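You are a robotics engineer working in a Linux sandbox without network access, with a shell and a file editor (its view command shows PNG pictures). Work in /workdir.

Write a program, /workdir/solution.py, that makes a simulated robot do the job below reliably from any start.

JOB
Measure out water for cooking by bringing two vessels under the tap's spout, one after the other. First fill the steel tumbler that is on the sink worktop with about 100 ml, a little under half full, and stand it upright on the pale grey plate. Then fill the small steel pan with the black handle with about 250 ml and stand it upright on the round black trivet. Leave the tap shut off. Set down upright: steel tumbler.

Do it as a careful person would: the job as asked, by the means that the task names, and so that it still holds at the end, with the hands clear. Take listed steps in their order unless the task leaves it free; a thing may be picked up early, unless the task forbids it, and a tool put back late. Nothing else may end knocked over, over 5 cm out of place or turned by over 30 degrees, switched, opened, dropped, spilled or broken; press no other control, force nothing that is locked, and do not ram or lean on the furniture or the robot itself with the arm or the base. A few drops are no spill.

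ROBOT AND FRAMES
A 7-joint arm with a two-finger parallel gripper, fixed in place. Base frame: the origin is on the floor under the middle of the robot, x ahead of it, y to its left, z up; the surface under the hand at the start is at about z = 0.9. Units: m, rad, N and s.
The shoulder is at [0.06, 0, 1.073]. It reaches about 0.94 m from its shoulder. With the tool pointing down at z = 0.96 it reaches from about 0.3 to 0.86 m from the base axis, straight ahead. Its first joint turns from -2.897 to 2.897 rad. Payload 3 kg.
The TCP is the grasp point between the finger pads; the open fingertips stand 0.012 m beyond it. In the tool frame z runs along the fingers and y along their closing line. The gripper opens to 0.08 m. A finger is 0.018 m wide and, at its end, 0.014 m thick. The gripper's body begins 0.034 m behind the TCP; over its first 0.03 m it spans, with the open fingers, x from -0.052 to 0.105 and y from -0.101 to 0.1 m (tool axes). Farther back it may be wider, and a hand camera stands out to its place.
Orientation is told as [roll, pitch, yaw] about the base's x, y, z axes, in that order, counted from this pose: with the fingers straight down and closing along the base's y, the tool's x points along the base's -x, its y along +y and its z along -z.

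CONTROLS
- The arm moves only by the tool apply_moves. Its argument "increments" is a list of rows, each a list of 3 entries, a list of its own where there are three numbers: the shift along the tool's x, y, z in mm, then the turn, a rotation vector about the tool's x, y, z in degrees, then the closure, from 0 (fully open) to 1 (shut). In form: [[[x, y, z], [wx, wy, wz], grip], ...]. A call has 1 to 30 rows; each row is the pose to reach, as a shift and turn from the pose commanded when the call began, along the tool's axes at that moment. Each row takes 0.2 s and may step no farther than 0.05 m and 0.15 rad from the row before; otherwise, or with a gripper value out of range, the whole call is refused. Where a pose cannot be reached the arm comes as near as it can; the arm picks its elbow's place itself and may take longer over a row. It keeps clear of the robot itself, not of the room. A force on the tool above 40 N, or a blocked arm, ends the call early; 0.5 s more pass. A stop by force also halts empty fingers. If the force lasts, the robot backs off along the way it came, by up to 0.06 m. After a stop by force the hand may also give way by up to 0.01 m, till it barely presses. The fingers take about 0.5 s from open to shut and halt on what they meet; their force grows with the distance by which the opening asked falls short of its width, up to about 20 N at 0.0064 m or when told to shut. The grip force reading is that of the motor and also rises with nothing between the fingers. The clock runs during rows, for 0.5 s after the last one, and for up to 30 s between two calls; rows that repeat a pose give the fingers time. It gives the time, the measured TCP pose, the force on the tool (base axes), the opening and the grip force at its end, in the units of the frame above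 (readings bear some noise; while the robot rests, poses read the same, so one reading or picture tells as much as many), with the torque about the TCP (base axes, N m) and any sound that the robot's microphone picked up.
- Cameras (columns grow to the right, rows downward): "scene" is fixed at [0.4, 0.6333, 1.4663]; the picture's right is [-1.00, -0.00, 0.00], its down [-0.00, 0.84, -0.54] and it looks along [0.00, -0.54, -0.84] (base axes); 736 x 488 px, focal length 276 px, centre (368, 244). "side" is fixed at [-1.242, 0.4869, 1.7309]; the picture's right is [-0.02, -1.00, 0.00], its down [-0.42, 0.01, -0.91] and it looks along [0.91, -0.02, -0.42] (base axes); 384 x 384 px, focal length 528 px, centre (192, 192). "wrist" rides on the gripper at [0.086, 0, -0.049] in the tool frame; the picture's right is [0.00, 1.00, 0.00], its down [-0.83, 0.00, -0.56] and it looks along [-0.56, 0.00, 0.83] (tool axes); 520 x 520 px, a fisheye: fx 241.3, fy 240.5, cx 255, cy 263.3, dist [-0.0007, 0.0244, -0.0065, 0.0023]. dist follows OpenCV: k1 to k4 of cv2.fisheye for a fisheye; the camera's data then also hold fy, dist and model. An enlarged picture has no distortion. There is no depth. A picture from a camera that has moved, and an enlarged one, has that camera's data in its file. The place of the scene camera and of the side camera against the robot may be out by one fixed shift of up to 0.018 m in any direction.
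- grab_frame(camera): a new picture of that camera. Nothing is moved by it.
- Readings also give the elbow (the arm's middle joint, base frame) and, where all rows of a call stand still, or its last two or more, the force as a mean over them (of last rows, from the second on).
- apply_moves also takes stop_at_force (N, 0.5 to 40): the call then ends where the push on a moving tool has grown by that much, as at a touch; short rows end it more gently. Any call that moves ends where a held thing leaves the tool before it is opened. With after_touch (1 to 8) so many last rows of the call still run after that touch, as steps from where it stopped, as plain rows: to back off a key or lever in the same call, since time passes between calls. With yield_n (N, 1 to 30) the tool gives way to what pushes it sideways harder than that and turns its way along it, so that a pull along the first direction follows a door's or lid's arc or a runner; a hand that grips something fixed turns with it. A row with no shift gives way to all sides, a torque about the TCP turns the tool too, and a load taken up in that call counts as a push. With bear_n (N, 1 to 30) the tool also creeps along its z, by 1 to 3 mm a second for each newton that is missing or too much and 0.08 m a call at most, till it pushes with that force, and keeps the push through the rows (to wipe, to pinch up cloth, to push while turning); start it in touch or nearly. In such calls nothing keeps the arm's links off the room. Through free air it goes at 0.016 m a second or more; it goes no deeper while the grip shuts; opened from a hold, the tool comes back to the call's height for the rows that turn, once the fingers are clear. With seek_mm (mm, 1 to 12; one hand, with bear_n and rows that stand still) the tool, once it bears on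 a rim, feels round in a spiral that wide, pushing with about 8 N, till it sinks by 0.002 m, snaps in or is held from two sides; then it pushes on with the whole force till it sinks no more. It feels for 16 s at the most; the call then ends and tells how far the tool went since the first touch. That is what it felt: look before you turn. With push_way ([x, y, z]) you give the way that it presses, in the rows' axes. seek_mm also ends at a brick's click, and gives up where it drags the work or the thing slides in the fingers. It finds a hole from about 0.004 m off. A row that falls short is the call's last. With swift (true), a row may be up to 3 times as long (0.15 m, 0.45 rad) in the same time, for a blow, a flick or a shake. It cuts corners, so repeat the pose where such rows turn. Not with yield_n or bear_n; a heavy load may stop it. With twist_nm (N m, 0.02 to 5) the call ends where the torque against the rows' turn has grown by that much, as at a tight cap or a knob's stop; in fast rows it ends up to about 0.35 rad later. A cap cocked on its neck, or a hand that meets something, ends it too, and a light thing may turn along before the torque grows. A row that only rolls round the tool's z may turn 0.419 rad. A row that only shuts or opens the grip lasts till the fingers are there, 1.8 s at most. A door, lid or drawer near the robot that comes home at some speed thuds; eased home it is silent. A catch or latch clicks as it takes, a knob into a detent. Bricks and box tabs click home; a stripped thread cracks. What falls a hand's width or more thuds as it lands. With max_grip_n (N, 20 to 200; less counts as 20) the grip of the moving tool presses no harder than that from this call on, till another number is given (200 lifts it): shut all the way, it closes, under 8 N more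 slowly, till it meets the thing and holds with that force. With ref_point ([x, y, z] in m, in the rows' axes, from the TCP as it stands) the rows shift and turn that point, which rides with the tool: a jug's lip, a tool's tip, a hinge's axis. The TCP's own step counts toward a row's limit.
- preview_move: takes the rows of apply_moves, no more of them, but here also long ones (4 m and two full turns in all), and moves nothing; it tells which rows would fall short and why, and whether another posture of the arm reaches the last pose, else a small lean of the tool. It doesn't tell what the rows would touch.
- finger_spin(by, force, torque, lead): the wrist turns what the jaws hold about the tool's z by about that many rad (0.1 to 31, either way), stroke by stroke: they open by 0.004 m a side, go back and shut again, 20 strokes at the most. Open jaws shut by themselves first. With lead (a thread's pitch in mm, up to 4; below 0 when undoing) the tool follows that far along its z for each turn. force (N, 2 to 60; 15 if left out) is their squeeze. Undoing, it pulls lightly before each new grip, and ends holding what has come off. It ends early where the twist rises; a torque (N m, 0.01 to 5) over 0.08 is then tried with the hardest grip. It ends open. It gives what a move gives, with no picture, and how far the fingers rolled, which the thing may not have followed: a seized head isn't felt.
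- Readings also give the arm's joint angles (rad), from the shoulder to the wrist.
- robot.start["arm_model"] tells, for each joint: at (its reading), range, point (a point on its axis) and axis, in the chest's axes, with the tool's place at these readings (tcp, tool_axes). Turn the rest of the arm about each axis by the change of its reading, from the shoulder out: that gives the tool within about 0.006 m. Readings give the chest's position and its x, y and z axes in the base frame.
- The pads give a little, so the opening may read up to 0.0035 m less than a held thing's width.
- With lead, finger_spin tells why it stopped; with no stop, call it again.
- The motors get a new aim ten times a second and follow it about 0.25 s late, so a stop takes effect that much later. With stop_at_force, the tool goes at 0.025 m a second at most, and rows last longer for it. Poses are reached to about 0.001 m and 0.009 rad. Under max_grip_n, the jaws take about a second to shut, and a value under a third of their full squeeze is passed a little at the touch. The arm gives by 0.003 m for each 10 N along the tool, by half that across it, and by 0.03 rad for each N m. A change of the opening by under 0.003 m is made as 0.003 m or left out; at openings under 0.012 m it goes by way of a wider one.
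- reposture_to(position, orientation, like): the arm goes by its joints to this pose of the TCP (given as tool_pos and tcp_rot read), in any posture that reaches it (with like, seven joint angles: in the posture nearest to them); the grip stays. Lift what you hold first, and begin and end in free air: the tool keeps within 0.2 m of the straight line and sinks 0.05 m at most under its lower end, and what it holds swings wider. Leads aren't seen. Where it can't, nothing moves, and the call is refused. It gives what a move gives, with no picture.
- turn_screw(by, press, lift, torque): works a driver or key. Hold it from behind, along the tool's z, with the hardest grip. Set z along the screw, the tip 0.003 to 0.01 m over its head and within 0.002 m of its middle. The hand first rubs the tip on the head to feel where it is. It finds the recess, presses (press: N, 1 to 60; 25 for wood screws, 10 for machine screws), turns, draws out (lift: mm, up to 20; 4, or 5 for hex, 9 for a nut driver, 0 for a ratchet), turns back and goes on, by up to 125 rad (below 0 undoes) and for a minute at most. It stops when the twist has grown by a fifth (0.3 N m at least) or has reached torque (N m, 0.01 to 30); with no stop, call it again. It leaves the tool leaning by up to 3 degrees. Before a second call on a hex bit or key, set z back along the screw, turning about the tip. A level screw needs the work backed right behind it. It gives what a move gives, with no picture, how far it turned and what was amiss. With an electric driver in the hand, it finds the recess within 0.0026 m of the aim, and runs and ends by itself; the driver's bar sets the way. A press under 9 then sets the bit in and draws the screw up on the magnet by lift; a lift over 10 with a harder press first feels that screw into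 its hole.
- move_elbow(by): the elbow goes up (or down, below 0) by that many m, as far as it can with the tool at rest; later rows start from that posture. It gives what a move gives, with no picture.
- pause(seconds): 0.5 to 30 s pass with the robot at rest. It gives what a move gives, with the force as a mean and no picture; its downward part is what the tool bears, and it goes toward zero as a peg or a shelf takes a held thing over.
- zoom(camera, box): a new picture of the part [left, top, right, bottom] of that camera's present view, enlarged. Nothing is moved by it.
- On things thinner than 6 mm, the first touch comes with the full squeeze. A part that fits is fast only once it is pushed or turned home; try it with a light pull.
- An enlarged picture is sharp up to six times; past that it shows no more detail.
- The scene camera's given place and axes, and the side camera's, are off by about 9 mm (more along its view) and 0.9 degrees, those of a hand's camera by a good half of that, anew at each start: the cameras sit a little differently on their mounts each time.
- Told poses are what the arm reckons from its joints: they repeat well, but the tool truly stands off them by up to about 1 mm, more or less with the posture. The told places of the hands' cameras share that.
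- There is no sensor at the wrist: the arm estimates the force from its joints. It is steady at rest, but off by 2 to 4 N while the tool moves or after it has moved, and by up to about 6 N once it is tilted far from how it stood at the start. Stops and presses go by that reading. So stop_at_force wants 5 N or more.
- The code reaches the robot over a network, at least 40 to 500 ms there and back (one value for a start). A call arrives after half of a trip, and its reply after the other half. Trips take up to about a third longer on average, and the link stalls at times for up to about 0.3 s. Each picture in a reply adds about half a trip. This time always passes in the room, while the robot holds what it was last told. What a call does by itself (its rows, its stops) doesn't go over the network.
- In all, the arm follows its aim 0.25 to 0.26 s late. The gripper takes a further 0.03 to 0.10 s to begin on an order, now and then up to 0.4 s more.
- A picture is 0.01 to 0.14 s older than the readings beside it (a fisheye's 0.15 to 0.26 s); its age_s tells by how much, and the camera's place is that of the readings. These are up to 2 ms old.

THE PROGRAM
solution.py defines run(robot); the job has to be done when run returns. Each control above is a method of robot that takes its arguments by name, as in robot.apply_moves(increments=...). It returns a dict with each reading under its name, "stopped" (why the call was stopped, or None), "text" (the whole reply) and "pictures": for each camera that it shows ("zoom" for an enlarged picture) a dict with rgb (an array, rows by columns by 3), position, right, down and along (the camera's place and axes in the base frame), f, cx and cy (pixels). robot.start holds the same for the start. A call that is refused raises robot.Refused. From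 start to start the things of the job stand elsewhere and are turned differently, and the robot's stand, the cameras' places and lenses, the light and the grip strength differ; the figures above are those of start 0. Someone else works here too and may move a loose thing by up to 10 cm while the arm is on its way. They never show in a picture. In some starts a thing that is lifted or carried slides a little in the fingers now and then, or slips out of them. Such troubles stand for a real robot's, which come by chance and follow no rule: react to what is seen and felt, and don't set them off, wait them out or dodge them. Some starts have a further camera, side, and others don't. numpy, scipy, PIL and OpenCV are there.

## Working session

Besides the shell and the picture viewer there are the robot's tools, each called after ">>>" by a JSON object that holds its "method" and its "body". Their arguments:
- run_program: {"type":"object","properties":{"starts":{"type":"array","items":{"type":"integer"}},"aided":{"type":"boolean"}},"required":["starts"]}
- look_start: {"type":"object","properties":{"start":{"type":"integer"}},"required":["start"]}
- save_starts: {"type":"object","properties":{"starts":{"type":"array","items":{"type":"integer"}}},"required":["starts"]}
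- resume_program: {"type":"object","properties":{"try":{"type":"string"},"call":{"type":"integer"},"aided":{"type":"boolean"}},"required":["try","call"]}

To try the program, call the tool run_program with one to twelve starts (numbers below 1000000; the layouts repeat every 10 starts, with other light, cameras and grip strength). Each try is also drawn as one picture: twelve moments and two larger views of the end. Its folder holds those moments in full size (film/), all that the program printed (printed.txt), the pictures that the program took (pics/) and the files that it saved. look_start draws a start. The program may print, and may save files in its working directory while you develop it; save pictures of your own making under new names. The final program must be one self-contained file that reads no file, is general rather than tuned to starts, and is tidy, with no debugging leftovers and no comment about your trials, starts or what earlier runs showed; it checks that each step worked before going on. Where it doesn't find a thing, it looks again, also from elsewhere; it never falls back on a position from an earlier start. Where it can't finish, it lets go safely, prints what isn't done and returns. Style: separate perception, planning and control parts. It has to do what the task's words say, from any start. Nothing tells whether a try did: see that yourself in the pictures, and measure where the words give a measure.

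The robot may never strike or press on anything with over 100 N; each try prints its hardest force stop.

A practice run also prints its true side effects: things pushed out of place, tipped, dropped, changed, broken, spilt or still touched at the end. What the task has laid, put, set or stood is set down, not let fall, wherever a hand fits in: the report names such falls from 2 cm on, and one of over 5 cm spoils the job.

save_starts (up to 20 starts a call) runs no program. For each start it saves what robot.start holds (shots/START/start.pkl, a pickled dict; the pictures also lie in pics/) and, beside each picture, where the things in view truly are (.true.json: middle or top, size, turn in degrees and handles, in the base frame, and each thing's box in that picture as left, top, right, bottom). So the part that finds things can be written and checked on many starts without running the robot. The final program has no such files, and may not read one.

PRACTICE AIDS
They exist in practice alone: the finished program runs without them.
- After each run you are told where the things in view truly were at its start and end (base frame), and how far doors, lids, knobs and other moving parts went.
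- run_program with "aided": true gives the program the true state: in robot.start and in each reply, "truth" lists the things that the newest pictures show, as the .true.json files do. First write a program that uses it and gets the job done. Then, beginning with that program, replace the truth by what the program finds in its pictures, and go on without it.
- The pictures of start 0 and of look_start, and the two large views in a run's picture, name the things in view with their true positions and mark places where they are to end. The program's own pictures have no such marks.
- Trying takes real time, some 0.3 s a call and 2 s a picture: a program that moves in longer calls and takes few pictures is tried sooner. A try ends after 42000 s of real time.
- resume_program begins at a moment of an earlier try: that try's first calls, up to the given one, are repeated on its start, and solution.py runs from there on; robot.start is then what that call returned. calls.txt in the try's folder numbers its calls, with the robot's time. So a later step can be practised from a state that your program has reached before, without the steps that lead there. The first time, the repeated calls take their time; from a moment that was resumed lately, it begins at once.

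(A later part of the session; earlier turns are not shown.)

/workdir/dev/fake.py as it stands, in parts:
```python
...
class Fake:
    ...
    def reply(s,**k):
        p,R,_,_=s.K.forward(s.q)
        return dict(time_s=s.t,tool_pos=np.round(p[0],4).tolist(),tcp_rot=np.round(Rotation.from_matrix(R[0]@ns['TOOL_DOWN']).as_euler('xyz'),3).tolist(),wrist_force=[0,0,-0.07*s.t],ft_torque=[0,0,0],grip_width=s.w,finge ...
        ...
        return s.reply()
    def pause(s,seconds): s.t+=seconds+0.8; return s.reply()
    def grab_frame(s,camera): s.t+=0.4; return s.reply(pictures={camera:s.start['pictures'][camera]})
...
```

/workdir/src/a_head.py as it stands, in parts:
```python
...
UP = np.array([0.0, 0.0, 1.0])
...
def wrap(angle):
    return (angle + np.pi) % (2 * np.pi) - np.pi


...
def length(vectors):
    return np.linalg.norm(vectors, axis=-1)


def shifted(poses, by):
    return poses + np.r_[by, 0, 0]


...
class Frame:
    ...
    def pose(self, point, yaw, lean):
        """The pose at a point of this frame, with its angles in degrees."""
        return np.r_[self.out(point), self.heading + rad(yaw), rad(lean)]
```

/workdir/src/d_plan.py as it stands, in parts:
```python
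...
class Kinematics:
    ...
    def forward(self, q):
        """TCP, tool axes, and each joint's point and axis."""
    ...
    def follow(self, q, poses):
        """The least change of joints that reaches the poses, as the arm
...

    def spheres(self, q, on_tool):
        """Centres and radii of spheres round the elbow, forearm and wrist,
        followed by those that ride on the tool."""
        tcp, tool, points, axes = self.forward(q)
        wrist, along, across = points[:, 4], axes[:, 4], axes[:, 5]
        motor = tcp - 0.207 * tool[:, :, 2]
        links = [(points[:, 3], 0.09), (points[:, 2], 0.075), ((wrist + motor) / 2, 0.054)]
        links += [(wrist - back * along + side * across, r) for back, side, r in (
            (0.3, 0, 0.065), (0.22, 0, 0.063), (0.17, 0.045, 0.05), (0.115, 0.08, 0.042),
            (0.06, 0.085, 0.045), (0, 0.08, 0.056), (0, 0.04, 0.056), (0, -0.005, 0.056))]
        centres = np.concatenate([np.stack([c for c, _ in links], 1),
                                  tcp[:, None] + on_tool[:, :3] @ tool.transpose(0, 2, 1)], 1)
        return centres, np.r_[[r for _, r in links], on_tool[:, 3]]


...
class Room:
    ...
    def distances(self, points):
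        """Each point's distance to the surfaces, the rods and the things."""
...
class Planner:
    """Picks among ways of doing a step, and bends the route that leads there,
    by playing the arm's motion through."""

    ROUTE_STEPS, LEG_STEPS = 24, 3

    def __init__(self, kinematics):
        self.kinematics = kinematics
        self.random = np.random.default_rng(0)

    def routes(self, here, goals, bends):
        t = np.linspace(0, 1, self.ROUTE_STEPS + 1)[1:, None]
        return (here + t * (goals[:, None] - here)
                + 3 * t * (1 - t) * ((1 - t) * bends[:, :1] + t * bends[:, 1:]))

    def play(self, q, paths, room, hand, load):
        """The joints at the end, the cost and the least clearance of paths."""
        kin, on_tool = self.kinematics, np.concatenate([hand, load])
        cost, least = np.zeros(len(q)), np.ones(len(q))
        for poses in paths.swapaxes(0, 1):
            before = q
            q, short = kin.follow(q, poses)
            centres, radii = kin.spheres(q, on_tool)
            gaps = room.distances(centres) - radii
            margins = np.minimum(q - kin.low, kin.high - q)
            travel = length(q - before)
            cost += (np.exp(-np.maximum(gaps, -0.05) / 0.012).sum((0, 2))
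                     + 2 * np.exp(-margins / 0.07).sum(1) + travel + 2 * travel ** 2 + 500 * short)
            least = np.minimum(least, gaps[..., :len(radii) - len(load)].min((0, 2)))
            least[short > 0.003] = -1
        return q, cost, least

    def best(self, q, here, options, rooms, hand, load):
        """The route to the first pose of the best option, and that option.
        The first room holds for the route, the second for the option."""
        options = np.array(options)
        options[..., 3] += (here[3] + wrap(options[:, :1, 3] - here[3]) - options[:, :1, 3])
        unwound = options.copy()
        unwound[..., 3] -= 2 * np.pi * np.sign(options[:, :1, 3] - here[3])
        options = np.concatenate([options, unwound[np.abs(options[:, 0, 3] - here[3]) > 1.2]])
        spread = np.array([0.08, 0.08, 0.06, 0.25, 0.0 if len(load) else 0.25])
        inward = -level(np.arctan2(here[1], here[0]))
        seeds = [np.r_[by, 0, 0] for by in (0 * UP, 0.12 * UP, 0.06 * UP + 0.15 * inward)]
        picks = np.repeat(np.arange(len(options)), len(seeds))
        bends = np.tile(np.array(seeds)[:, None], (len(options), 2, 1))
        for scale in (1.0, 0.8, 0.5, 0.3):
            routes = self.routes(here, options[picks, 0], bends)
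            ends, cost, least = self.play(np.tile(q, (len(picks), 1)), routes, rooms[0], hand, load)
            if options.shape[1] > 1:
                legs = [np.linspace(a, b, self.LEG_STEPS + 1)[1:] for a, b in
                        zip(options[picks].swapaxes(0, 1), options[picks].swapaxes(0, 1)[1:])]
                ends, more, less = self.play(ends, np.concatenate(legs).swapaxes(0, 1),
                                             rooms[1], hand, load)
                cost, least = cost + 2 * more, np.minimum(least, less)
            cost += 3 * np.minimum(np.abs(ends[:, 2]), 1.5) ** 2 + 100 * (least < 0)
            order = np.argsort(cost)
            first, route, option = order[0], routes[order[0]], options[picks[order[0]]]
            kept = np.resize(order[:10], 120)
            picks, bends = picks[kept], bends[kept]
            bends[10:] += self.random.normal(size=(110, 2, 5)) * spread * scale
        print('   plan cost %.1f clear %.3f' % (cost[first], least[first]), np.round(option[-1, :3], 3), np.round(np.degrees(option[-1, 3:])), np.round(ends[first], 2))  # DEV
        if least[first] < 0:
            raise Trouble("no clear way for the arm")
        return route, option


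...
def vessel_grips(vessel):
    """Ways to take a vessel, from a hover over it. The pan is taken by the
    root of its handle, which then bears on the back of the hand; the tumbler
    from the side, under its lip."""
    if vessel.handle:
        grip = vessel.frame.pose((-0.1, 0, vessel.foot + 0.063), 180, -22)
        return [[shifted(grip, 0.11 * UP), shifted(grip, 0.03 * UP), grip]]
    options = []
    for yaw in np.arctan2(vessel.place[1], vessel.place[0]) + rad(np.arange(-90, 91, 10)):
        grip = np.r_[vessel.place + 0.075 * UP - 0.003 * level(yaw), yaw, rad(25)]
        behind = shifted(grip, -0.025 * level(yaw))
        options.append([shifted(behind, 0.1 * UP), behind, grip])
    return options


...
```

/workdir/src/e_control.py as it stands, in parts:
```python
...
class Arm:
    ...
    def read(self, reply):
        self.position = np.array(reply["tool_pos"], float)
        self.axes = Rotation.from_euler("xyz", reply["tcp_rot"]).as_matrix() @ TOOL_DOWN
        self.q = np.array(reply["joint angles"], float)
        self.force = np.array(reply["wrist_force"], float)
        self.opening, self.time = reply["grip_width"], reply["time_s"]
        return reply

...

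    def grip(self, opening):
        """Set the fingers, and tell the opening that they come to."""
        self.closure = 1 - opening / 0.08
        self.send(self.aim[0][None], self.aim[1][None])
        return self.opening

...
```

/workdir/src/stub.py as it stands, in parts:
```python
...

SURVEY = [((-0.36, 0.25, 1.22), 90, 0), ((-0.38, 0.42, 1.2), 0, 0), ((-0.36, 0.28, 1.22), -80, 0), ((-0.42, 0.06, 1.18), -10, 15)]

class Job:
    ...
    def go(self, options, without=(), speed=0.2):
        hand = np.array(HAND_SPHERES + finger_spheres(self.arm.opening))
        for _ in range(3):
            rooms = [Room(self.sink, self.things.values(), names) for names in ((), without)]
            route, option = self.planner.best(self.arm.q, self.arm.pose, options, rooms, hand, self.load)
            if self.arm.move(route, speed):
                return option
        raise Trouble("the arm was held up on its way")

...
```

```bash
cd /workdir/src; sed -i 's|cost += (np.exp(-np.maximum(gaps, -0.05) / 0.012).sum((0, 2))|cost += (8 * np.exp(-np.maximum(gaps, -0.05) / 0.011).sum((0, 2))|; s|100 \* (least < 0)|1000 * (least < 0)|; s|500 \* short|2000 * short|' d_plan.py
sed -i 's|((-0.42, 0.06, 1.18), -10, 15)|((-0.37, 0.1, 1.17), -15, 10)|' stub.py
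cat a_head.py b_shapes.py ../dev/see0.py d_plan.py e_control.py spy.py stub.py > ../solution.py; cd ../dev; python3 fake.py 0 1 2 3 4 5 6 7 8 9 | grep -v '^  #' | grep -E -A1 'plan|====|TROUBLE' | grep -v '^--' | paste -s | sed 's/   plan/\nplan/g; s/=====/\n=====/g' | grep -v -E 'survey|stream_|level_'
```

```text
===== 0	
plan cost 35.7 clear 0.014 [0.807 0.378 1.038] [80. 80.] [ 0.68  0.92 -0.62  1.26  2.03  1.32 -1.99]	lever	
plan cost 35.3 clear 0.019 [0.4   0.591 0.975] [ 6. 25.] [ 0.94  0.42  0.18  1.83 -0.65  0.77  1.45]	hover_steel tumbler	
plan cost 20.5 clear 0.035 [0.626 0.279 0.97 ] [85. 50.] [ 1.    0.41 -0.77  2.04  1.44  1.06 -2.13]	beside_steel tumbler	
plan cost 30.1 clear 0.062 [0.219 0.694 0.98 ] [103.  25.] [ 1.34  0.44 -0.01  1.83  0.4   0.51 -0.77]	over_plate	
plan cost 5.1 clear 0.050 [0.254 0.381 0.963] [225. -22.] [ 1.1  -0.28 -0.04  2.82 -0.46  0.26 -2.44]	hover_pan	
plan cost 6.6 clear 0.049 [0.507 0.3   0.97 ] [175. -28.] [ 0.62  0.02 -0.02  2.43 -0.81  0.42 -1.76]	beside_pan	
plan cost 36.8 clear 0.064 [0.05  0.421 0.981] [263. -24.] [ 1.52 -0.36  0.07  2.88 -0.15  0.22 -2.87]	over_trivet	
plan cost 23.9 clear 0.021 [0.8   0.371 1.037] [75. 80.] [ 0.69  0.83 -0.56  1.38  2.03  1.21 -2.05]	lever	
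===== 1	
plan cost 37.7 clear 0.017 [ 0.788 -0.254  1.038] [35. 75.] [-0.04  0.7  -0.63  1.58  1.88  1.31 -2.09]	lever	
plan cost 15.0 clear 0.030 [0.646 0.096 0.975] [99. 25.] [ 0.24  0.28 -0.19  1.97  0.58  1.03 -2.01]	hover_steel tumbler	
plan cost 15.4 clear 0.026 [ 0.588 -0.193  0.94 ] [20. 50.] [ 0.15  0.17 -0.58  2.35  1.72  0.64 -2.24]	beside_steel tumbler	
plan cost 32.5 clear 0.032 [0.598 0.328 0.98 ] [39. 25.] [ 0.23  0.22  0.32  2.21 -0.01  0.29 -0.14]	over_plate	
plan cost 15.5 clear 0.050 [0.4   0.14  0.963] [180. -22.] [ 0.65 -0.5  -0.35  2.96 -0.8   0.39 -2.13]	hover_pan	
plan cost 8.7 clear 0.049 [ 0.521 -0.097  0.97 ] [130. -28.] [ 0.26 -0.18 -0.47  2.63 -0.97  0.45 -1.65]	beside_pan	
plan cost 35.3 clear 0.068 [0.278 0.41  0.981] [166. -24.] [ 0.9  -0.13  0.29  2.5  -0.54  0.79 -1.32]	over_trivet	
plan cost 30.9 clear 0.017 [ 0.778 -0.254  1.037] [35. 75.] [ 1.83 -0.92 -2.04  1.66  0.86  0.56 -1.95]	lever	
===== 2	
plan cost 41.5 clear 0.014 [0.807 0.378 1.038] [80. 80.] [ 2.71 -1.56 -1.62  1.33 -0.25  0.52 -1.36]	lever	
plan cost 26.0 clear 0.018 [0.453 0.514 0.975] [139.  25.] [ 1.    0.42 -0.2   1.77  0.6   1.07 -1.94]	hover_steel tumbler	
plan cost 13.9 clear 0.036 [0.62  0.281 0.97 ] [55. 50.] [ 1.03  0.28 -0.59  2.17  1.79  0.49 -2.04]	beside_steel tumbler	
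plan cost 30.0 clear 0.041 [0.26  0.655 0.98 ] [78. 25.] [ 1.1   0.36  0.17  2.   -0.03  0.36 -0.09]	over_plate	
plan cost 8.6 clear 0.050 [0.254 0.381 0.963] [225. -22.] [ 1.12 -0.28 -0.06  2.82 -0.48  0.26 -2.43]	hover_pan	
plan cost 7.4 clear 0.049 [0.507 0.3   0.97 ] [175. -28.] [ 0.59  0.02  0.    2.43 -0.81  0.43 -1.76]	beside_pan	
plan cost 36.4 clear 0.068 [0.025 0.459 0.981] [279. -24.] [ 1.77 -0.24 -0.13  2.76  0.04  0.2  -3.27]	over_trivet	
plan cost 26.2 clear 0.017 [0.8   0.371 1.037] [80. 75.] [ 0.57  0.83 -0.42  1.29  1.8   1.2  -1.99]	lever	
===== 3	
plan cost 38.3 clear 0.017 [ 0.788 -0.304  1.038] [35. 75.] [ 1.75 -1.23 -1.84  1.53  0.26  0.55 -1.61]	lever	
plan cost 24.5 clear 0.026 [0.653 0.076 0.975] [97. 25.] [ 0.15  0.29 -0.14  1.95  0.56  1.03 -2.  ]	hover_steel tumbler	
plan cost 14.3 clear 0.035 [ 0.588 -0.243  0.97 ] [20. 50.] [ 0.07  0.16 -0.6   2.29  1.55  0.7  -2.13]	beside_steel tumbler	
plan cost 31.0 clear 0.037 [0.598 0.278 0.98 ] [35. 25.] [ 0.15  0.16  0.33  2.29  0.05  0.27 -0.19]	over_plate	
plan cost 23.1 clear 0.050 [0.4   0.09  0.963] [180. -22.] [ 0.48 -0.57 -0.34  3.03 -0.74  0.36 -2.34]	hover_pan	
plan cost 8.8 clear 0.049 [ 0.538 -0.135  0.97 ] [120. -28.] [ 0.06 -0.09 -0.31  2.54 -0.87  0.49 -1.61]	beside_pan	
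plan cost 35.3 clear 0.068 [0.29  0.404 0.981] [164. -24.] [ 0.73 -0.14  0.42  2.5  -0.52  0.78 -1.34]	over_trivet	
plan cost 29.1 clear 0.021 [ 0.778 -0.304  1.037] [30. 80.] [-0.04  0.77 -0.74  1.58  2.05  1.4  -2.1 ]	lever	
===== 4	
plan cost 42.5 clear 0.017 [0.771 0.414 1.038] [80. 75.] [ 2.74 -1.3  -1.82  1.46  0.11  0.39 -1.47]	lever	
plan cost 69.8 clear 0.012 [0.338 0.621 0.975] [-19.  25.] [ 1.18  0.51  0.08  1.63 -0.54  1.08  1.86]	hover_steel tumbler	
plan cost 24.8 clear 0.046 [0.59  0.314 0.97 ] [85. 50.] [ 2.26 -1.01 -1.8   2.23 -0.4   0.31 -0.99]	beside_steel tumbler	
plan cost 31.3 clear 0.061 [0.21  0.731 0.98 ] [54. 25.] [ 1.32  0.53  0.08  1.68 -0.41  0.57  0.75]	over_plate	
plan cost 5.8 clear 0.050 [0.219 0.417 0.963] [225. -22.] [ 1.06 -0.22  0.13  2.75 -0.44  0.28 -2.33]	hover_pan	
plan cost 6.8 clear 0.049 [0.472 0.336 0.97 ] [175. -28.] [ 0.55  0.01  0.16  2.43 -0.81  0.48 -1.66]	beside_pan	
plan cost 35.7 clear 0.061 [0.014 0.491 0.981] [268. -24.] [ 1.51 -0.14  0.15  2.65 -0.13  0.21 -2.9 ]	over_trivet	
plan cost 24.3 clear 0.022 [0.765 0.407 1.037] [80. 70.] [ 0.71  0.75 -0.47  1.4   1.76  1.11 -1.96]	lever	
===== 5	
plan cost 35.7 clear 0.017 [0.807 0.378 1.038] [80. 75.] [ 0.68  0.91 -0.61  1.24  1.93  1.27 -1.94]	lever	
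plan cost 18.0 clear 0.030 [0.434 0.592 0.975] [104.  25.] [ 0.82  0.44  0.16  1.81  0.43  0.65 -1.17]	hover_steel tumbler	
plan cost 11.7 clear 0.038 [0.624 0.279 0.97 ] [75. 50.] [ 0.6   0.27 -0.25  2.12  1.43  0.74 -2.07]	beside_steel tumbler	
plan cost 32.0 clear 0.041 [0.26  0.655 0.98 ] [78. 25.] [ 0.76  0.41  0.53  1.98 -0.35  0.39  0.13]	over_plate	
plan cost 10.9 clear 0.047 [0.254 0.381 0.963] [225. -22.] [ 0.91 -0.29  0.18  2.83 -0.28  0.24 -2.57]	hover_pan	
plan cost 6.6 clear 0.049 [0.507 0.3   0.97 ] [175. -28.] [ 0.41  0.02  0.19  2.43 -0.81  0.43 -1.75]	beside_pan	
plan cost 37.3 clear 0.059 [0.02  0.436 0.981] [280. -24.] [ 1.72 -0.31 -0.05  2.83  0.07  0.2  -3.29]	over_trivet	
plan cost 26.5 clear 0.018 [0.8   0.371 1.037] [80. 70.] [ 0.61  0.83 -0.47  1.27  1.74  1.18 -1.92]	lever	
===== 6	
plan cost 37.8 clear 0.018 [0.842 0.414 1.038] [75. 75.] [ 0.59  1.03 -0.46  0.97  1.87  1.06 -1.83]	lever	
plan cost 17.6 clear 0.032 [0.481 0.618 0.975] [92. 25.] [ 0.91  0.56  0.04  1.63  0.42  0.65 -0.97]	hover_steel tumbler	
plan cost 13.4 clear 0.049 [0.651 0.322 0.97 ] [15. 50.] [ 0.91  0.46 -0.26  2.14  0.77 -0.34 -0.38]	beside_steel tumbler	
plan cost 29.0 clear 0.049 [0.294 0.717 0.98 ] [148.  25.] [ 1.1   0.71  0.09  1.3   0.42  1.1  -1.6 ]	over_plate	
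plan cost 4.5 clear 0.050 [0.289 0.417 0.963] [225. -22.] [ 1.02 -0.14  0.03  2.68 -0.38  0.25 -2.53]	hover_pan	
plan cost 5.8 clear 0.049 [0.542 0.315 0.97 ] [185. -28.] [ 0.56  0.11  0.    2.35 -0.73  0.33 -2.02]	beside_pan	
plan cost 35.4 clear 0.068 [0.057 0.455 0.981] [263. -24.] [ 1.5  -0.25  0.07  2.77 -0.16  0.21 -2.87]	over_trivet	
plan cost 25.1 clear 0.021 [0.835 0.407 1.037] [75. 80.] [ 0.61  0.99 -0.48  1.07  2.    1.12 -1.93]	lever	
===== 7	
plan cost 34.1 clear 0.018 [ 0.788 -0.304  1.038] [30. 80.] [-0.25  0.71 -0.45  1.52  1.91  1.26 -2.13]	lever	
plan cost 157.9 clear 0.002 [0.691 0.104 0.975] [29. 25.] [ 0.18  0.25 -0.01  2.14  0.4   0.36 -0.68]	hover_steel tumbler	
plan cost 22.7 clear 0.032 [ 0.587 -0.237  0.97 ] [-10.  50.] [ 0.37  0.18 -0.73  2.28  2.17  0.26 -2.21]	beside_steel tumbler	
plan cost 31.1 clear 0.058 [0.579 0.338 0.98 ] [111.  25.] [ 0.65  0.3  -0.18  1.94  0.61  0.94 -1.83]	over_plate	
plan cost 5.4 clear 0.050 [0.515 0.091 0.963] [  5. -22.] [ 0.35  0.11 -0.17  2.18  0.06  1.24  0.06]	hover_pan	
plan cost 8.4 clear 0.049 [ 0.485 -0.28   0.97 ] [-160.  -28.] [-0.14 -0.04 -0.5   2.47  0.77  0.57  1.52]	beside_pan	
plan cost 36.1 clear 0.057 [0.398 0.299 0.981] [-52. -24.] [ 0.46 -0.13  0.14  2.48  0.57  0.91  1.12]	over_trivet	
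plan cost 34.3 clear 0.017 [ 0.778 -0.304  1.037] [35. 75.] [ 1.67 -1.47 -1.67  1.58 -0.25  0.54 -1.31]	lever	
===== 8	
plan cost 33.5 clear 0.014 [0.807 0.449 1.038] [80. 80.] [ 0.63  0.98 -0.42  1.07  1.94  1.13 -1.94]	lever	
plan cost 19.1 clear 0.030 [0.45  0.643 0.975] [95. 25.] [ 0.83  0.58  0.19  1.62  0.29  0.63 -0.89]	hover_steel tumbler	
plan cost 12.6 clear 0.041 [0.626 0.35  0.97 ] [85. 50.] [ 0.56  0.37 -0.13  1.97  1.32  0.8  -2.03]	beside_steel tumbler	
plan cost 29.3 clear 0.046 [0.263 0.726 0.98 ] [140.  25.] [ 1.03  0.68  0.25  1.41  0.31  0.95 -1.4 ]	over_plate	
plan cost 4.8 clear 0.050 [0.254 0.452 0.963] [225. -22.] [ 0.97 -0.1   0.18  2.61 -0.43  0.28 -2.39]	hover_pan	
plan cost 5.8 clear 0.049 [0.507 0.35  0.97 ] [185. -28.] [ 0.51  0.09  0.15  2.35 -0.79  0.38 -1.88]	beside_pan	
plan cost 35.3 clear 0.068 [0.018 0.51  0.981] [268. -24.] [ 1.43 -0.09  0.22  2.6  -0.12  0.22 -2.91]	over_trivet	
plan cost 25.8 clear 0.022 [0.8   0.442 1.037] [80. 70.] [ 0.61  0.91 -0.35  1.1   1.69  1.04 -1.84]	lever	
===== 9	
plan cost 37.9 clear 0.017 [ 0.788 -0.304  1.038] [35. 75.] [-0.14  0.78 -0.64  1.45  1.87  1.38 -2.04]	lever	
plan cost 23.3 clear 0.029 [0.668 0.099 0.975] [59. 25.] [ 0.17  0.22 -0.06  2.11  0.63  0.62 -1.39]	hover_steel tumbler	
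plan cost 16.6 clear 0.030 [ 0.587 -0.237  0.97 ] [-10.  50.] [ 0.14  0.15 -0.5   2.27  2.19  0.23 -2.27]	beside_steel tumbler	
plan cost 30.4 clear 0.056 [0.604 0.33  0.98 ] [89. 25.] [ 0.38  0.29  0.11  2.    0.55  0.71 -1.46]	over_plate	
plan cost 22.1 clear 0.050 [0.4   0.09  0.963] [180. -22.] [ 0.47 -0.57 -0.34  3.03 -0.73  0.36 -2.34]	hover_pan	
plan cost 8.1 clear 0.049 [ 0.538 -0.135  0.97 ] [120. -28.] [ 0.04 -0.09 -0.29  2.54 -0.87  0.49 -1.61]	beside_pan	
plan cost 35.4 clear 0.068 [0.288 0.383 0.981] [152. -24.] [ 0.69 -0.16  0.46  2.5  -0.46  0.87 -1.19]	over_trivet	
plan cost 28.7 clear 0.021 [ 0.778 -0.304  1.037] [30. 80.] [-0.08  0.75 -0.68  1.57  2.02  1.37 -2.11]	lever	
```

```bash
cd /workdir/src; python3 - <<'E'
s=open('d_plan.py').read()
old=s[s.index("    def play("):s.index("    def best(")]
new='''    def play(self, q, paths, room, hand, load):
        """The joints at the end, the cost and the least clearance of paths."""
        kin, on_tool = self.kinematics, np.concatenate([hand, load])
        cost, least = np.zeros(len(q)), np.ones(len(q))
        self.log = []  # DEV
        for poses in paths.swapaxes(0, 1):
            before = q
            q, short = kin.follow(q, poses)
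            centres, radii = kin.spheres(q, on_tool)
            gaps = room.distances(centres) - radii
            margins = np.minimum(q - kin.low, kin.high - q)
            travel = length(q - before)
            elbow, wrist = centres[:, 0] - kin.points[0], centres[:, 2] - kin.points[0]
            sideways = np.cross(elbow, wrist)[:, 2] / length(wrist[:, :2])
            cost += (8 * np.exp(-np.maximum(gaps, -0.05) / 0.011).sum((0, 2))
                     + 5 * np.exp(-margins / 0.06).sum(1) + 2 * travel + 20 * travel ** 2
                     + 0.5 * (sideways / 0.15) ** 4 + 2000 * short)
            least = np.minimum(least, gaps[..., :len(radii) - len(load)].min((0, 2)))
            least[short > 0.003] = -1
            self.log.append((gaps[..., :len(radii) - len(load)], sideways))  # DEV
        self.logs.append(self.log)  # DEV
        return q, cost, least

'''
s=s.replace(old,new)
s=s.replace("cost += 3 * np.minimum(np.abs(ends[:, 2]), 1.5) ** 2 + 1000 * (least < 0)","cost += 1000 * (least < self.TOUCH)")
s=s.replace("if least[first] < 0:","if least[first] < self.TOUCH:")
s=s.replace("    ROUTE_STEPS, LEG_STEPS = 24, 3\n","    ROUTE_STEPS, LEG_STEPS = 24, 3\n    TOUCH = -0.006               # the spheres are a little larger than the arm\n")
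s=s.replace("            routes = self.routes(","            self.logs = []  # DEV\n            routes = self.routes(")
s=s.replace("        print('   plan cost %.1f clear %.3f' % (cost[first], least[first]),","        G = np.array([g[:, first] for l in self.logs for g, _ in l]); S = np.array([w[first] for l in self.logs for _, w in l])  # DEV\n        print('   plan cost %.1f clear %.3f' % (cost[first], least[first]), 'at', [int(i) for i in np.unravel_index(G.argmin(), G.shape)], 'swivel %.2f end %.2f' % (np.abs(S).max(), S[-1]),")
open('d_plan.py','w').write(s)
E
cat a_head.py b_shapes.py ../dev/see0.py d_plan.py e_control.py spy.py stub.py > ../solution.py; cd ../dev; cat > fk.sh <<'E'
python3 /workdir/dev/fake.py "$@" | grep -v '^  #' | grep -E -A1 'plan|====|TROUBLE' | grep -v '^--' | paste -s | sed 's/   plan/\nplan/g; s/=====/\n=====/g'
E
bash fk.sh 0 1 2 3 4 7 | grep -v -E 'survey|stream_|level_'
```

```text
===== 0	
plan cost 59.8 clear 0.017 at [23, 0, 11] swivel 0.17 end 0.13 [0.807 0.378 1.038] [80. 75.] [ 2.75 -1.31 -1.85  1.32  0.14  0.52 -1.5 ]	lever	
plan cost 40.4 clear 0.019 at [26, 2, 37] swivel 0.05 end 0.01 [0.4   0.591 0.975] [ 6. 25.] [ 1.08  0.41  0.03  1.83 -0.58  0.74  1.41]	hover_steel tumbler	
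plan cost 47.2 clear 0.048 at [23, 0, 35] swivel 0.17 end 0.15 [0.62  0.281 0.97 ] [55. 50.] [ 2.42 -0.65 -2.03  2.35 -0.29 -0.18 -0.57]	beside_steel tumbler	
plan cost 40.5 clear 0.044 at [1, 1, 17] swivel 0.15 end -0.08 [0.216 0.695 0.98 ] [53. 25.] [ 2.    0.54 -0.68  1.85  0.25  0.48  0.33]	over_plate	
plan cost 37.0 clear 0.050 at [29, 0, 39] swivel 0.13 end 0.08 [0.254 0.381 0.963] [225. -22.] [ 1.76 -0.35 -0.76  2.77 -0.93  0.4  -2.11]	hover_pan	
plan cost 14.4 clear 0.049 at [26, 1, 35] swivel 0.10 end -0.01 [0.511 0.321 0.97 ] [165. -28.] [ 1.43  0.1  -0.77  2.35 -0.68  0.52 -1.65]	beside_pan	
plan cost 39.4 clear 0.059 at [23, 1, 8] swivel 0.07 end 0.03 [0.002 0.44  0.981] [233. -24.] [ 2.02 -0.27 -0.3   2.68 -0.77  0.55 -1.71]	over_trivet	
plan cost 49.6 clear 0.021 at [22, 1, 29] swivel 0.16 end 0.11 [0.8   0.371 1.037] [75. 80.] [ 2.8  -1.07 -2.07  1.4   0.88  0.5  -1.96]	lever	
===== 1	
plan cost 51.8 clear 0.019 at [26, 1, 39] swivel 0.07 end -0.07 [ 0.788 -0.254  1.038] [35. 70.] [-0.08  0.66 -0.57  1.57  1.76  1.23 -2.04]	lever	
plan cost 24.8 clear 0.030 at [29, 2, 39] swivel 0.05 end -0.03 [0.646 0.096 0.975] [99. 25.] [ 0.34  0.29 -0.31  1.97  0.61  1.04 -2.03]	hover_steel tumbler	
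plan cost 24.0 clear 0.032 at [26, 1, 8] swivel 0.09 end -0.05 [ 0.59  -0.196  0.97 ] [40. 50.] [ 0.28  0.22 -0.84  2.26  1.37  0.99 -2.2 ]	beside_steel tumbler	
plan cost 41.7 clear 0.044 at [6, 1, 18] swivel 0.10 end -0.01 [0.6   0.327 0.98 ] [99. 25.] [ 0.57  0.3  -0.12  1.95  0.62  0.85 -1.67]	over_plate	
plan cost 25.6 clear 0.050 at [29, 0, 39] swivel 0.07 end 0.04 [0.4   0.14  0.963] [180. -22.] [ 0.59 -0.5  -0.28  2.97 -0.74  0.37 -2.17]	hover_pan	
plan cost 15.6 clear 0.049 at [26, 1, 35] swivel 0.04 end 0.02 [ 0.521 -0.097  0.97 ] [130. -28.] [ 0.17 -0.17 -0.38  2.63 -0.95  0.44 -1.66]	beside_pan	
plan cost 40.5 clear 0.068 at [26, 0, 39] swivel 0.03 end -0.01 [0.278 0.41  0.981] [166. -24.] [ 0.83 -0.14  0.36  2.5  -0.53  0.78 -1.32]	over_trivet	
plan cost 47.8 clear 0.021 at [22, 1, 29] swivel 0.12 end -0.10 [ 0.778 -0.254  1.037] [30. 80.] [ 0.08  0.7  -0.76  1.7   2.07  1.34 -2.14]	lever	
===== 2	
plan cost 52.3 clear 0.017 at [23, 0, 11] swivel 0.08 end -0.06 [0.807 0.378 1.038] [80. 75.] [ 0.64  0.89 -0.55  1.24  1.89  1.24 -1.95]	lever	
plan cost 32.5 clear 0.018 at [29, 2, 39] swivel 0.01 end 0.01 [0.453 0.514 0.975] [139.  25.] [ 0.72  0.41  0.11  1.78  0.46  1.02 -1.86]	hover_steel tumbler	
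plan cost 19.2 clear 0.035 at [26, 1, 8] swivel 0.03 end -0.02 [0.627 0.279 0.97 ] [95. 50.] [ 0.45  0.36 -0.19  1.96  1.17  1.04 -2.14]	beside_steel tumbler	
plan cost 37.8 clear 0.044 at [26, 2, 35] swivel 0.02 end 0.02 [0.263 0.656 0.98 ] [138.  25.] [ 0.93  0.46  0.3   1.75  0.38  0.83 -1.47]	over_plate	
plan cost 11.5 clear 0.050 at [29, 0, 39] swivel 0.03 end -0.02 [0.254 0.381 0.963] [225. -22.] [ 0.86 -0.29  0.25  2.83 -0.21  0.23 -2.62]	hover_pan	
plan cost 15.9 clear 0.049 at [26, 1, 35] swivel 0.08 end 0.01 [0.507 0.3   0.97 ] [175. -28.] [ 0.14  0.02  0.46  2.43 -0.82  0.43 -1.75]	beside_pan	
plan cost 47.4 clear 0.056 at [23, 1, 6] swivel 0.06 end -0.01 [0.025 0.459 0.981] [279. -24.] [ 1.55 -0.24  0.13  2.75  0.24  0.21 -3.42]	over_trivet	
plan cost 38.8 clear 0.019 at [22, 0, 11] swivel 0.05 end -0.04 [0.8   0.371 1.037] [80. 70.] [ 0.52  0.8  -0.32  1.27  1.64  1.11 -1.93]	lever	
===== 3	
plan cost 51.3 clear 0.017 at [23, 0, 11] swivel 0.07 end -0.07 [ 0.788 -0.304  1.038] [35. 75.] [-0.22  0.75 -0.53  1.45  1.81  1.33 -2.05]	lever	
plan cost 33.1 clear 0.026 at [29, 2, 39] swivel 0.04 end -0.02 [0.653 0.076 0.975] [97. 25.] [ 0.23  0.29 -0.23  1.95  0.59  1.04 -2.02]	hover_steel tumbler	
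plan cost 21.8 clear 0.032 at [26, 1, 8] swivel 0.06 end -0.05 [ 0.59  -0.246  0.97 ] [40. 50.] [-0.01  0.27 -0.65  2.16  1.31  1.05 -2.2 ]	beside_steel tumbler	
plan cost 55.3 clear 0.054 at [2, 0, 35] swivel 0.06 end 0.04 [0.597 0.279 0.98 ] [15. 25.] [-0.14  0.19  0.6   2.26 -0.56  0.34  0.66]	over_plate	
plan cost 78.1 clear 0.029 at [5, 1, 1] swivel 0.10 end 0.06 [0.4   0.09  0.963] [180. -22.] [ 0.51 -0.58 -0.38  3.02 -0.78  0.37 -2.31]	hover_pan	
plan cost 16.4 clear 0.049 at [26, 1, 35] swivel 0.07 end 0.01 [ 0.538 -0.135  0.97 ] [120. -28.] [ 0.14 -0.09 -0.39  2.53 -0.88  0.5  -1.6 ]	beside_pan	
plan cost 39.7 clear 0.068 at [26, 0, 39] swivel 0.02 end -0.00 [0.296 0.42  0.981] [154. -24.] [ 0.8  -0.05  0.37  2.39 -0.52  0.89 -1.17]	over_trivet	
plan cost 46.1 clear 0.021 at [26, 1, 39] swivel 0.08 end -0.08 [ 0.778 -0.304  1.037] [30. 80.] [-0.15  0.72 -0.59  1.57  1.97  1.33 -2.12]	lever	
===== 4	
plan cost 63.2 clear 0.017 at [23, 0, 11] swivel 0.18 end 0.15 [0.771 0.414 1.038] [80. 75.] [ 2.75 -1.27 -1.84  1.46  0.19  0.4  -1.52]	lever	
plan cost 77.9 clear 0.012 at [29, 2, 37] swivel 0.02 end 0.01 [0.338 0.621 0.975] [-19.  25.] [ 1.16  0.51  0.11  1.63 -0.56  1.08  1.87]	hover_steel tumbler	
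plan cost 63.0 clear 0.049 at [26, 1, 32] swivel 0.18 end 0.17 [0.592 0.314 0.97 ] [95. 50.] [ 2.36 -0.78 -1.88  2.15  0.24  0.5  -1.57]	beside_steel tumbler	
plan cost 50.9 clear 0.041 at [7, 1, 17] swivel 0.18 end -0.04 [0.212 0.73  0.98 ] [94. 25.] [ 1.67  0.55 -0.35  1.69  0.55  0.56 -0.65]	over_plate	
plan cost 13.0 clear 0.050 at [29, 0, 39] swivel 0.06 end 0.03 [0.219 0.417 0.963] [225. -22.] [ 1.57 -0.23 -0.42  2.72 -0.72  0.35 -2.13]	hover_pan	
plan cost 11.7 clear 0.049 at [26, 1, 35] swivel 0.06 end -0.00 [0.475 0.356 0.97 ] [165. -28.] [ 1.24  0.07 -0.47  2.34 -0.72  0.6  -1.53]	beside_pan	
plan cost 39.4 clear 0.039 at [20, 1, 3] swivel 0.02 end 0.01 [-0.078  0.56   0.981] [198. -24.] [ 1.82  0.2   0.1   2.06 -0.55  0.96 -1.21]	over_trivet	
plan cost 39.5 clear 0.022 at [23, 0, 11] swivel 0.07 end -0.07 [0.765 0.407 1.037] [80. 70.] [ 0.77  0.77 -0.57  1.4   1.82  1.15 -1.96]	lever	
===== 7	
plan cost 50.3 clear 0.018 at [26, 1, 39] swivel 0.07 end -0.07 [ 0.788 -0.304  1.038] [30. 80.] [-0.17  0.73 -0.56  1.53  1.96  1.31 -2.11]	lever	
plan cost 163.2 clear 0.002 at [26, 1, 25] swivel 0.02 end 0.00 [0.691 0.104 0.975] [29. 25.] [ 0.08  0.25  0.09  2.14  0.35  0.35 -0.64]	hover_steel tumbler	
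plan cost 30.7 clear 0.032 at [26, 1, 8] swivel 0.09 end -0.06 [ 0.59  -0.246  0.97 ] [40. 50.] [ 0.08  0.29 -0.74  2.16  1.33  1.08 -2.21]	beside_steel tumbler	
plan cost 46.7 clear 0.057 at [7, 1, 17] swivel 0.08 end 0.02 [0.576 0.339 0.98 ] [41. 25.] [ 0.12  0.2   0.45  2.25 -0.07  0.28 -0.1 ]	over_plate	
plan cost 14.1 clear 0.050 at [29, 0, 36] swivel 0.01 end 0.01 [0.515 0.091 0.963] [  5. -22.] [-0.16  0.12  0.35  2.18  0.    1.23  0.11]	hover_pan	
plan cost 15.1 clear 0.049 at [26, 1, 35] swivel 0.01 end -0.00 [ 0.485 -0.28   0.97 ] [-160.  -28.] [-0.65 -0.04  0.01  2.46  0.8   0.58  1.5 ]	beside_pan	
plan cost 41.7 clear 0.065 at [9, 1, 1] swivel 0.03 end 0.00 [0.421 0.324 0.981] [-32. -24.] [0.   0.03 0.61 2.28 0.42 1.05 0.92]	over_trivet	
plan cost 45.9 clear 0.018 at [26, 1, 10] swivel 0.04 end -0.02 [ 0.778 -0.304  1.037] [30. 70.] [-0.47  0.61 -0.12  1.53  1.57  1.02 -2.04]	lever	
```

```bash
cd /workdir/src; python3 - <<'E'
s=open('d_plan.py').read()
s=s.replace("""            elbow, wrist = centres[:, 0] - kin.points[0], centres[:, 2] - kin.points[0]
            sideways = np.cross(elbow, wrist)[:, 2] / length(wrist[:, :2])
""","""            sideways = q[:, 2]  # DEV
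""")
s=s.replace("+ 0.5 * (sideways / 0.15) ** 4 +","+ (q[:, 2] / 0.9) ** 4 +")
s=s.replace("cost += 1000 * (least < self.TOUCH)","cost += 10 * ends[:, 2] ** 2 + 1000 * (least < self.TOUCH)")
s=s.replace("""        grip = vessel.frame.pose((-0.1, 0, vessel.foot + 0.063), 180, -22)
        return [[shifted(grip, 0.11 * UP), shifted(grip, 0.03 * UP), grip]]
""","""        grip = vessel.frame.pose((-0.1, 0, vessel.foot + 0.063), 180, -20)
        return [[shifted(grip, 0.11 * UP), shifted(grip, 0.03 * UP), grip]]
""")
open('d_plan.py','w').write(s)
E
cat a_head.py b_shapes.py ../dev/see0.py d_plan.py e_control.py spy.py stub.py > ../solution.py; cd ../dev; bash fk.sh `seq 0 19` > /tmp/fk.txt; grep -c plan /tmp/fk.txt; awk '/=====/{s=$2} /plan/{for(i=1;i<=NF;i++) if($i=="swivel"&&$(i+1)>0.95) print s,$0} /TROUBLE/{print s,$0}' /tmp/fk.txt
```

```text
340
2 plan cost 216.2 clear 0.006 at [26, 1, 8] swivel 1.60 end -1.59 [0.807 0.378 1.038] [75. 80.] [ 2.69 -1.62 -1.59  1.39 -0.44  0.4  -1.21]	lever	
2 plan cost 84.0 clear 0.021 at [0, 1, 29] swivel 1.61 end -0.49 [0.429 0.233 1.17 ] [30. 10.] [ 1.16 -0.57 -0.49  2.35 -0.32  1.15  0.3 ]	stream_wet	
11 plan cost 180.2 clear 0.008 at [23, 0, 11] swivel 1.53 end -1.53 [ 0.788 -0.254  1.038] [40. 65.] [ 1.73 -1.6  -1.53  1.54 -0.78  0.73 -0.95]	lever	
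11 plan cost 58.5 clear 0.022 at [0, 0, 11] swivel 1.46 end -0.51 [ 0.418 -0.089  1.17 ] [-15.  10.] [ 0.44 -0.85 -0.51  2.5  -0.45  1.27  0.41]	stream_wet	
11 plan cost 181.7 clear 0.042 at [23, 0, 3] swivel 1.64 end -1.64 [ 0.591 -0.197  0.97 ] [50. 50.] [ 1.2  -1.44 -1.64  2.22 -0.84  0.78 -0.93]	beside_steel tumbler	
11 plan cost 84.8 clear 0.032 at [1, 1, 17] swivel 1.55 end -0.25 [0.597 0.331 0.98 ] [-21.  25.] [ 0.85  0.27 -0.25  2.05 -0.5   0.64  1.36]	over_plate	
11 plan cost 80.9 clear 0.018 at [26, 1, 10] swivel 1.09 end -0.71 [ 0.778 -0.254  1.037] [30. 70.] [ 0.06  0.65 -0.71  1.66  1.87  1.2  -2.05]	lever	
11 plan cost 44.8 clear 0.026 at [1, 1, 29] swivel 1.01 end -0.04 [ 0.418 -0.089  1.17 ] [-15.  10.] [-0.19 -0.72 -0.04  2.52 -0.04  1.17  0.05]	stream_shut	
12 plan cost 216.0 clear 0.006 at [26, 1, 8] swivel 1.60 end -1.59 [0.807 0.378 1.038] [75. 80.] [ 2.69 -1.62 -1.59  1.39 -0.45  0.4  -1.21]	lever	
12 plan cost 84.0 clear 0.021 at [0, 1, 29] swivel 1.61 end -0.49 [0.429 0.233 1.17 ] [30. 10.] [ 1.16 -0.57 -0.49  2.35 -0.32  1.15  0.3 ]	stream_wet	
13 plan cost 191.2 clear 0.014 at [23, 0, 11] swivel 1.60 end -1.60 [ 0.788 -0.304  1.038] [35. 80.] [ 1.69 -1.58 -1.6   1.54 -0.3   0.54 -1.33]	lever	
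13 plan cost 74.6 clear 0.020 at [0, 0, 11] swivel 1.57 end -0.30 [ 0.418 -0.139  1.17 ] [-15.  10.] [-0.   -0.7  -0.3   2.48 -0.21  1.17  0.08]	stream_wet	
```

```bash
cd /workdir/src; python3 - <<'E'
s=open('d_plan.py').read()
s=s.replace("""    def spheres(self, q, on_tool):""","""    def upright(self, q, pose):
        \"\"\"The posture for the same pose with the elbow straight up.\"\"\"
        q = q[None].copy()
        for _ in range(30):
            q[0, 2] -= np.clip(q[0, 2], -0.15, 0.15)
            q, _ = self.follow(q, pose[None])
        return q[0]

    def spheres(self, q, on_tool):""")
open('d_plan.py','w').write(s)
s=open('e_control.py').read()
s=s.replace("""    def grip(self, opening):""","""    def reposture(self, q):
        \"\"\"Take another posture for the same pose.\"\"\"
        x, y, z, yaw, lean = self.pose.tolist()
        self.read(self.robot.reposture_to(position=[x, y, z], like=q.tolist(),
                                          orientation=[0.0, -lean, wrap(yaw)]))
        self.aim = self.position, self.axes

    def grip(self, opening):""")
open('e_control.py','w').write(s)
s=open('stub.py').read()
s=s.replace("""            route, option = self.planner""","""            if abs(self.arm.q[2]) > 0.3 and not len(self.load):
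                kin = self.planner.kinematics
                q = kin.upright(self.arm.q, self.arm.pose)
                centres, radii = kin.spheres(np.linspace(self.arm.q, q, 6), hand)
                gap = (rooms[0].distances(centres) - radii).min()
                print('   upright', np.round(q, 2), 'gap %.3f dev %.3f' % (gap, length(kin.forward(np.linspace(self.arm.q, q, 6))[0] - self.arm.position).max()))
                if gap > 0.035:
                    self.arm.reposture(q)
            route, option = self.planner""")
open('stub.py','w').write(s)
s=open('../dev/fake.py').read()
s=s.replace("    def pause(","    def reposture_to(s,position,orientation,like): s.q=np.array([like]); s.t+=2; return s.reply()\n    def pause(")
open('../dev/fake.py','w').write(s)
E
cat a_head.py b_shapes.py ../dev/see0.py d_plan.py e_control.py spy.py stub.py > ../solution.py; cd ../dev; python3 fake.py 2 16 | grep upright;  bash fk.sh `seq 0 19` > /tmp/fk.txt; grep -c plan /tmp/fk.txt; awk '/=====/{s=$2} /plan/{for(i=1;i<=NF;i++) if($i=="swivel"&&$(i+1)>0.8) print s,$0} /TROUBLE/{print s,$0}' /tmp/fk.txt
```

```text
   upright [ 1.55 -0.25  0.    1.85 -0.    1.54  1.55] gap -0.005 dev 0.003
   upright [ 0.61 -0.51 -0.    2.37 -0.02  1.11  0.11] gap 0.134 dev 0.004
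   upright [ 0.24  0.64 -0.    1.52  1.71  1.06 -2.15] gap 0.033 dev 0.006
   upright [ 0.25  0.7  -0.    1.35  1.42  1.05 -1.93] gap 0.021 dev 0.007
   upright [ 1.74 -0.17  0.    1.86  0.    1.45  1.74] gap -0.009 dev 0.047
   upright [ 1.22  0.38  0.    1.68  0.31  0.71 -0.7 ] gap 0.085 dev 0.005
   upright [ 0.29  0.83 -0.    1.22  1.67  1.01 -2.03] gap 0.035 dev 0.007
340
1 plan cost 182.0 clear 0.008 at [23, 0, 11] swivel 1.54 end -1.54 [ 0.788 -0.254  1.038] [40. 65.] [ 1.73 -1.58 -1.54  1.54 -0.75  0.72 -0.96]	lever	
1 plan cost 58.9 clear 0.022 at [0, 0, 11] swivel 1.48 end -0.49 [ 0.418 -0.089  1.17 ] [-15.  10.] [ 0.41 -0.83 -0.49  2.5  -0.43  1.26  0.4 ]	stream_wet	
1 plan cost 181.3 clear 0.042 at [23, 0, 3] swivel 1.64 end -1.64 [ 0.591 -0.197  0.97 ] [50. 50.] [ 1.2  -1.45 -1.64  2.22 -0.85  0.78 -0.92]	beside_steel tumbler	
1 plan cost 86.1 clear 0.056 at [0, 1, 36] swivel 1.53 end -0.07 [0.598 0.332 0.98 ] [-51.  25.] [ 0.72  0.35 -0.07  1.86 -0.5   0.98  1.84]	over_plate	
1 plan cost 107.6 clear 0.012 at [12, 1, 17] swivel 1.24 end -0.86 [ 0.778 -0.254  1.037] [30. 70.] [ 0.16  0.71 -0.86  1.67  1.94  1.27 -2.03]	lever	
1 plan cost 58.9 clear 0.018 at [1, 1, 29] swivel 1.19 end 0.00 [ 0.418 -0.089  1.17 ] [-15.  10.] [-0.24 -0.72  0.    2.52 -0.    1.17  0.02]	stream_shut	
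4 plan cost 79.2 clear 0.019 at [26, 1, 39] swivel 0.83 end -0.48 [0.771 0.414 1.038] [80. 70.] [ 0.71  0.78 -0.48  1.35  1.77  1.11 -1.94]	lever	
4 plan cost 86.2 clear 0.031 at [12, 1, 17] swivel 0.85 end -0.77 [0.592 0.314 0.97 ] [95. 50.] [ 1.06  0.4  -0.77  2.04  1.38  1.13 -2.18]	beside_steel tumbler	
4 plan cost 49.6 clear 0.052 at [7, 1, 17] swivel 0.93 end -0.18 [0.214 0.731 0.98 ] [124.  25.] [ 1.46  0.58 -0.18  1.57  0.61  0.79 -1.23]	over_plate	
5 plan cost 65.6 clear 0.019 at [26, 1, 39] swivel 0.89 end -0.51 [0.807 0.378 1.038] [80. 70.] [ 0.63  0.87 -0.51  1.22  1.77  1.19 -1.89]	lever	
5 plan cost 32.6 clear 0.021 at [0, 1, 29] swivel 0.82 end 0.04 [0.429 0.233 1.17 ] [30. 10.] [ 0.52 -0.5   0.04  2.36  0.01  1.1   0.03]	stream_wet	
7 plan cost 188.3 clear 0.014 at [23, 0, 11] swivel 1.57 end -1.56 [ 0.788 -0.304  1.038] [35. 80.] [ 1.69 -1.65 -1.56  1.53 -0.43  0.56 -1.26]	lever	
7 plan cost 74.4 clear 0.020 at [0, 0, 11] swivel 1.55 end -0.37 [ 0.418 -0.139  1.17 ] [-15.  10.] [ 0.09 -0.72 -0.37  2.48 -0.27  1.19  0.13]	stream_wet	
9 plan cost 188.1 clear 0.014 at [23, 0, 11] swivel 1.57 end -1.55 [ 0.788 -0.304  1.038] [35. 80.] [ 1.69 -1.65 -1.55  1.53 -0.44  0.56 -1.26]	lever	
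9 plan cost 74.2 clear 0.020 at [0, 0, 11] swivel 1.55 end -0.36 [ 0.418 -0.139  1.17 ] [-15.  10.] [ 0.08 -0.72 -0.36  2.48 -0.26  1.19  0.12]	stream_wet	
9 plan cost 77.1 clear 0.010 at [21, 0, 11] swivel 1.13 end -0.72 [ 0.778 -0.304  1.037] [35. 70.] [-0.07  0.77 -0.72  1.48  1.83  1.37 -2.01]	lever	
9 plan cost 45.9 clear 0.020 at [23, 1, 1] swivel 1.04 end -0.05 [ 0.418 -0.139  1.17 ] [-15.  10.] [-0.32 -0.67 -0.05  2.48 -0.02  1.15 -0.09]	stream_shut	
11 plan cost 186.1 clear 0.008 at [23, 0, 11] swivel 1.57 end -1.57 [ 0.788 -0.254  1.038] [40. 65.] [ 1.72 -1.55 -1.57  1.55 -0.7   0.7  -0.98]	lever	
11 plan cost 59.5 clear 0.022 at [0, 0, 11] swivel 1.50 end -0.46 [ 0.418 -0.089  1.17 ] [-15.  10.] [ 0.36 -0.82 -0.46  2.5  -0.4   1.25  0.37]	stream_wet	
11 plan cost 182.4 clear 0.043 at [23, 0, 3] swivel 1.65 end -1.65 [ 0.591 -0.197  0.97 ] [50. 50.] [ 1.2  -1.42 -1.65  2.22 -0.82  0.76 -0.94]	beside_steel tumbler	
11 plan cost 84.0 clear 0.051 at [2, 1, 17] swivel 1.55 end -0.16 [0.597 0.331 0.98 ] [-21.  25.] [ 0.76  0.26 -0.16  2.05 -0.54  0.65  1.38]	over_plate	
11 plan cost 107.8 clear 0.012 at [12, 1, 17] swivel 1.24 end -0.86 [ 0.778 -0.254  1.037] [30. 70.] [ 0.17  0.71 -0.86  1.67  1.94  1.27 -2.03]	lever	
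11 plan cost 59.3 clear 0.018 at [1, 1, 29] swivel 1.20 end 0.00 [ 0.418 -0.089  1.17 ] [-15.  10.] [-0.24 -0.72  0.    2.52 -0.    1.17  0.02]	stream_shut	
13 plan cost 188.8 clear 0.014 at [23, 0, 11] swivel 1.59 end -1.58 [ 0.788 -0.304  1.038] [35. 80.] [ 1.69 -1.62 -1.58  1.53 -0.37  0.55 -1.29]	lever	
13 plan cost 74.6 clear 0.020 at [0, 0, 11] swivel 1.56 end -0.35 [ 0.418 -0.139  1.17 ] [-15.  10.] [ 0.06 -0.72 -0.35  2.48 -0.25  1.18  0.11]	stream_wet	
13 plan cost 50.4 clear 0.021 at [22, 0, 11] swivel 0.81 end -0.49 [ 0.778 -0.304  1.037] [35. 70.] [-0.23  0.7  -0.49  1.47  1.69  1.27 -2.02]	lever	
15 plan cost 60.9 clear 0.019 at [26, 1, 39] swivel 0.81 end -0.47 [0.807 0.378 1.038] [80. 70.] [ 0.6   0.86 -0.47  1.22  1.74  1.17 -1.9 ]	lever	
16 plan cost 26.3 clear 0.022 at [0, 1, 4] swivel 0.88 end 0.04 [0.381 0.396 1.22 ] [134.   0.] [ 0.84 -0.16  0.04  1.87  0.01  1.43 -1.46]	survey0	
17 plan cost 188.0 clear 0.014 at [23, 0, 11] swivel 1.57 end -1.56 [ 0.788 -0.304  1.038] [35. 80.] [ 1.69 -1.65 -1.56  1.53 -0.43  0.56 -1.27]	lever	
17 plan cost 74.5 clear 0.020 at [0, 0, 11] swivel 1.55 end -0.37 [ 0.418 -0.139  1.17 ] [-15.  10.] [ 0.09 -0.72 -0.37  2.48 -0.27  1.19  0.13]	stream_wet	
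19 plan cost 50.3 clear 0.018 at [22, 0, 11] swivel 0.82 end -0.49 [ 0.778 -0.304  1.037] [35. 70.] [-0.23  0.7  -0.49  1.48  1.69  1.27 -2.02]	lever	
```

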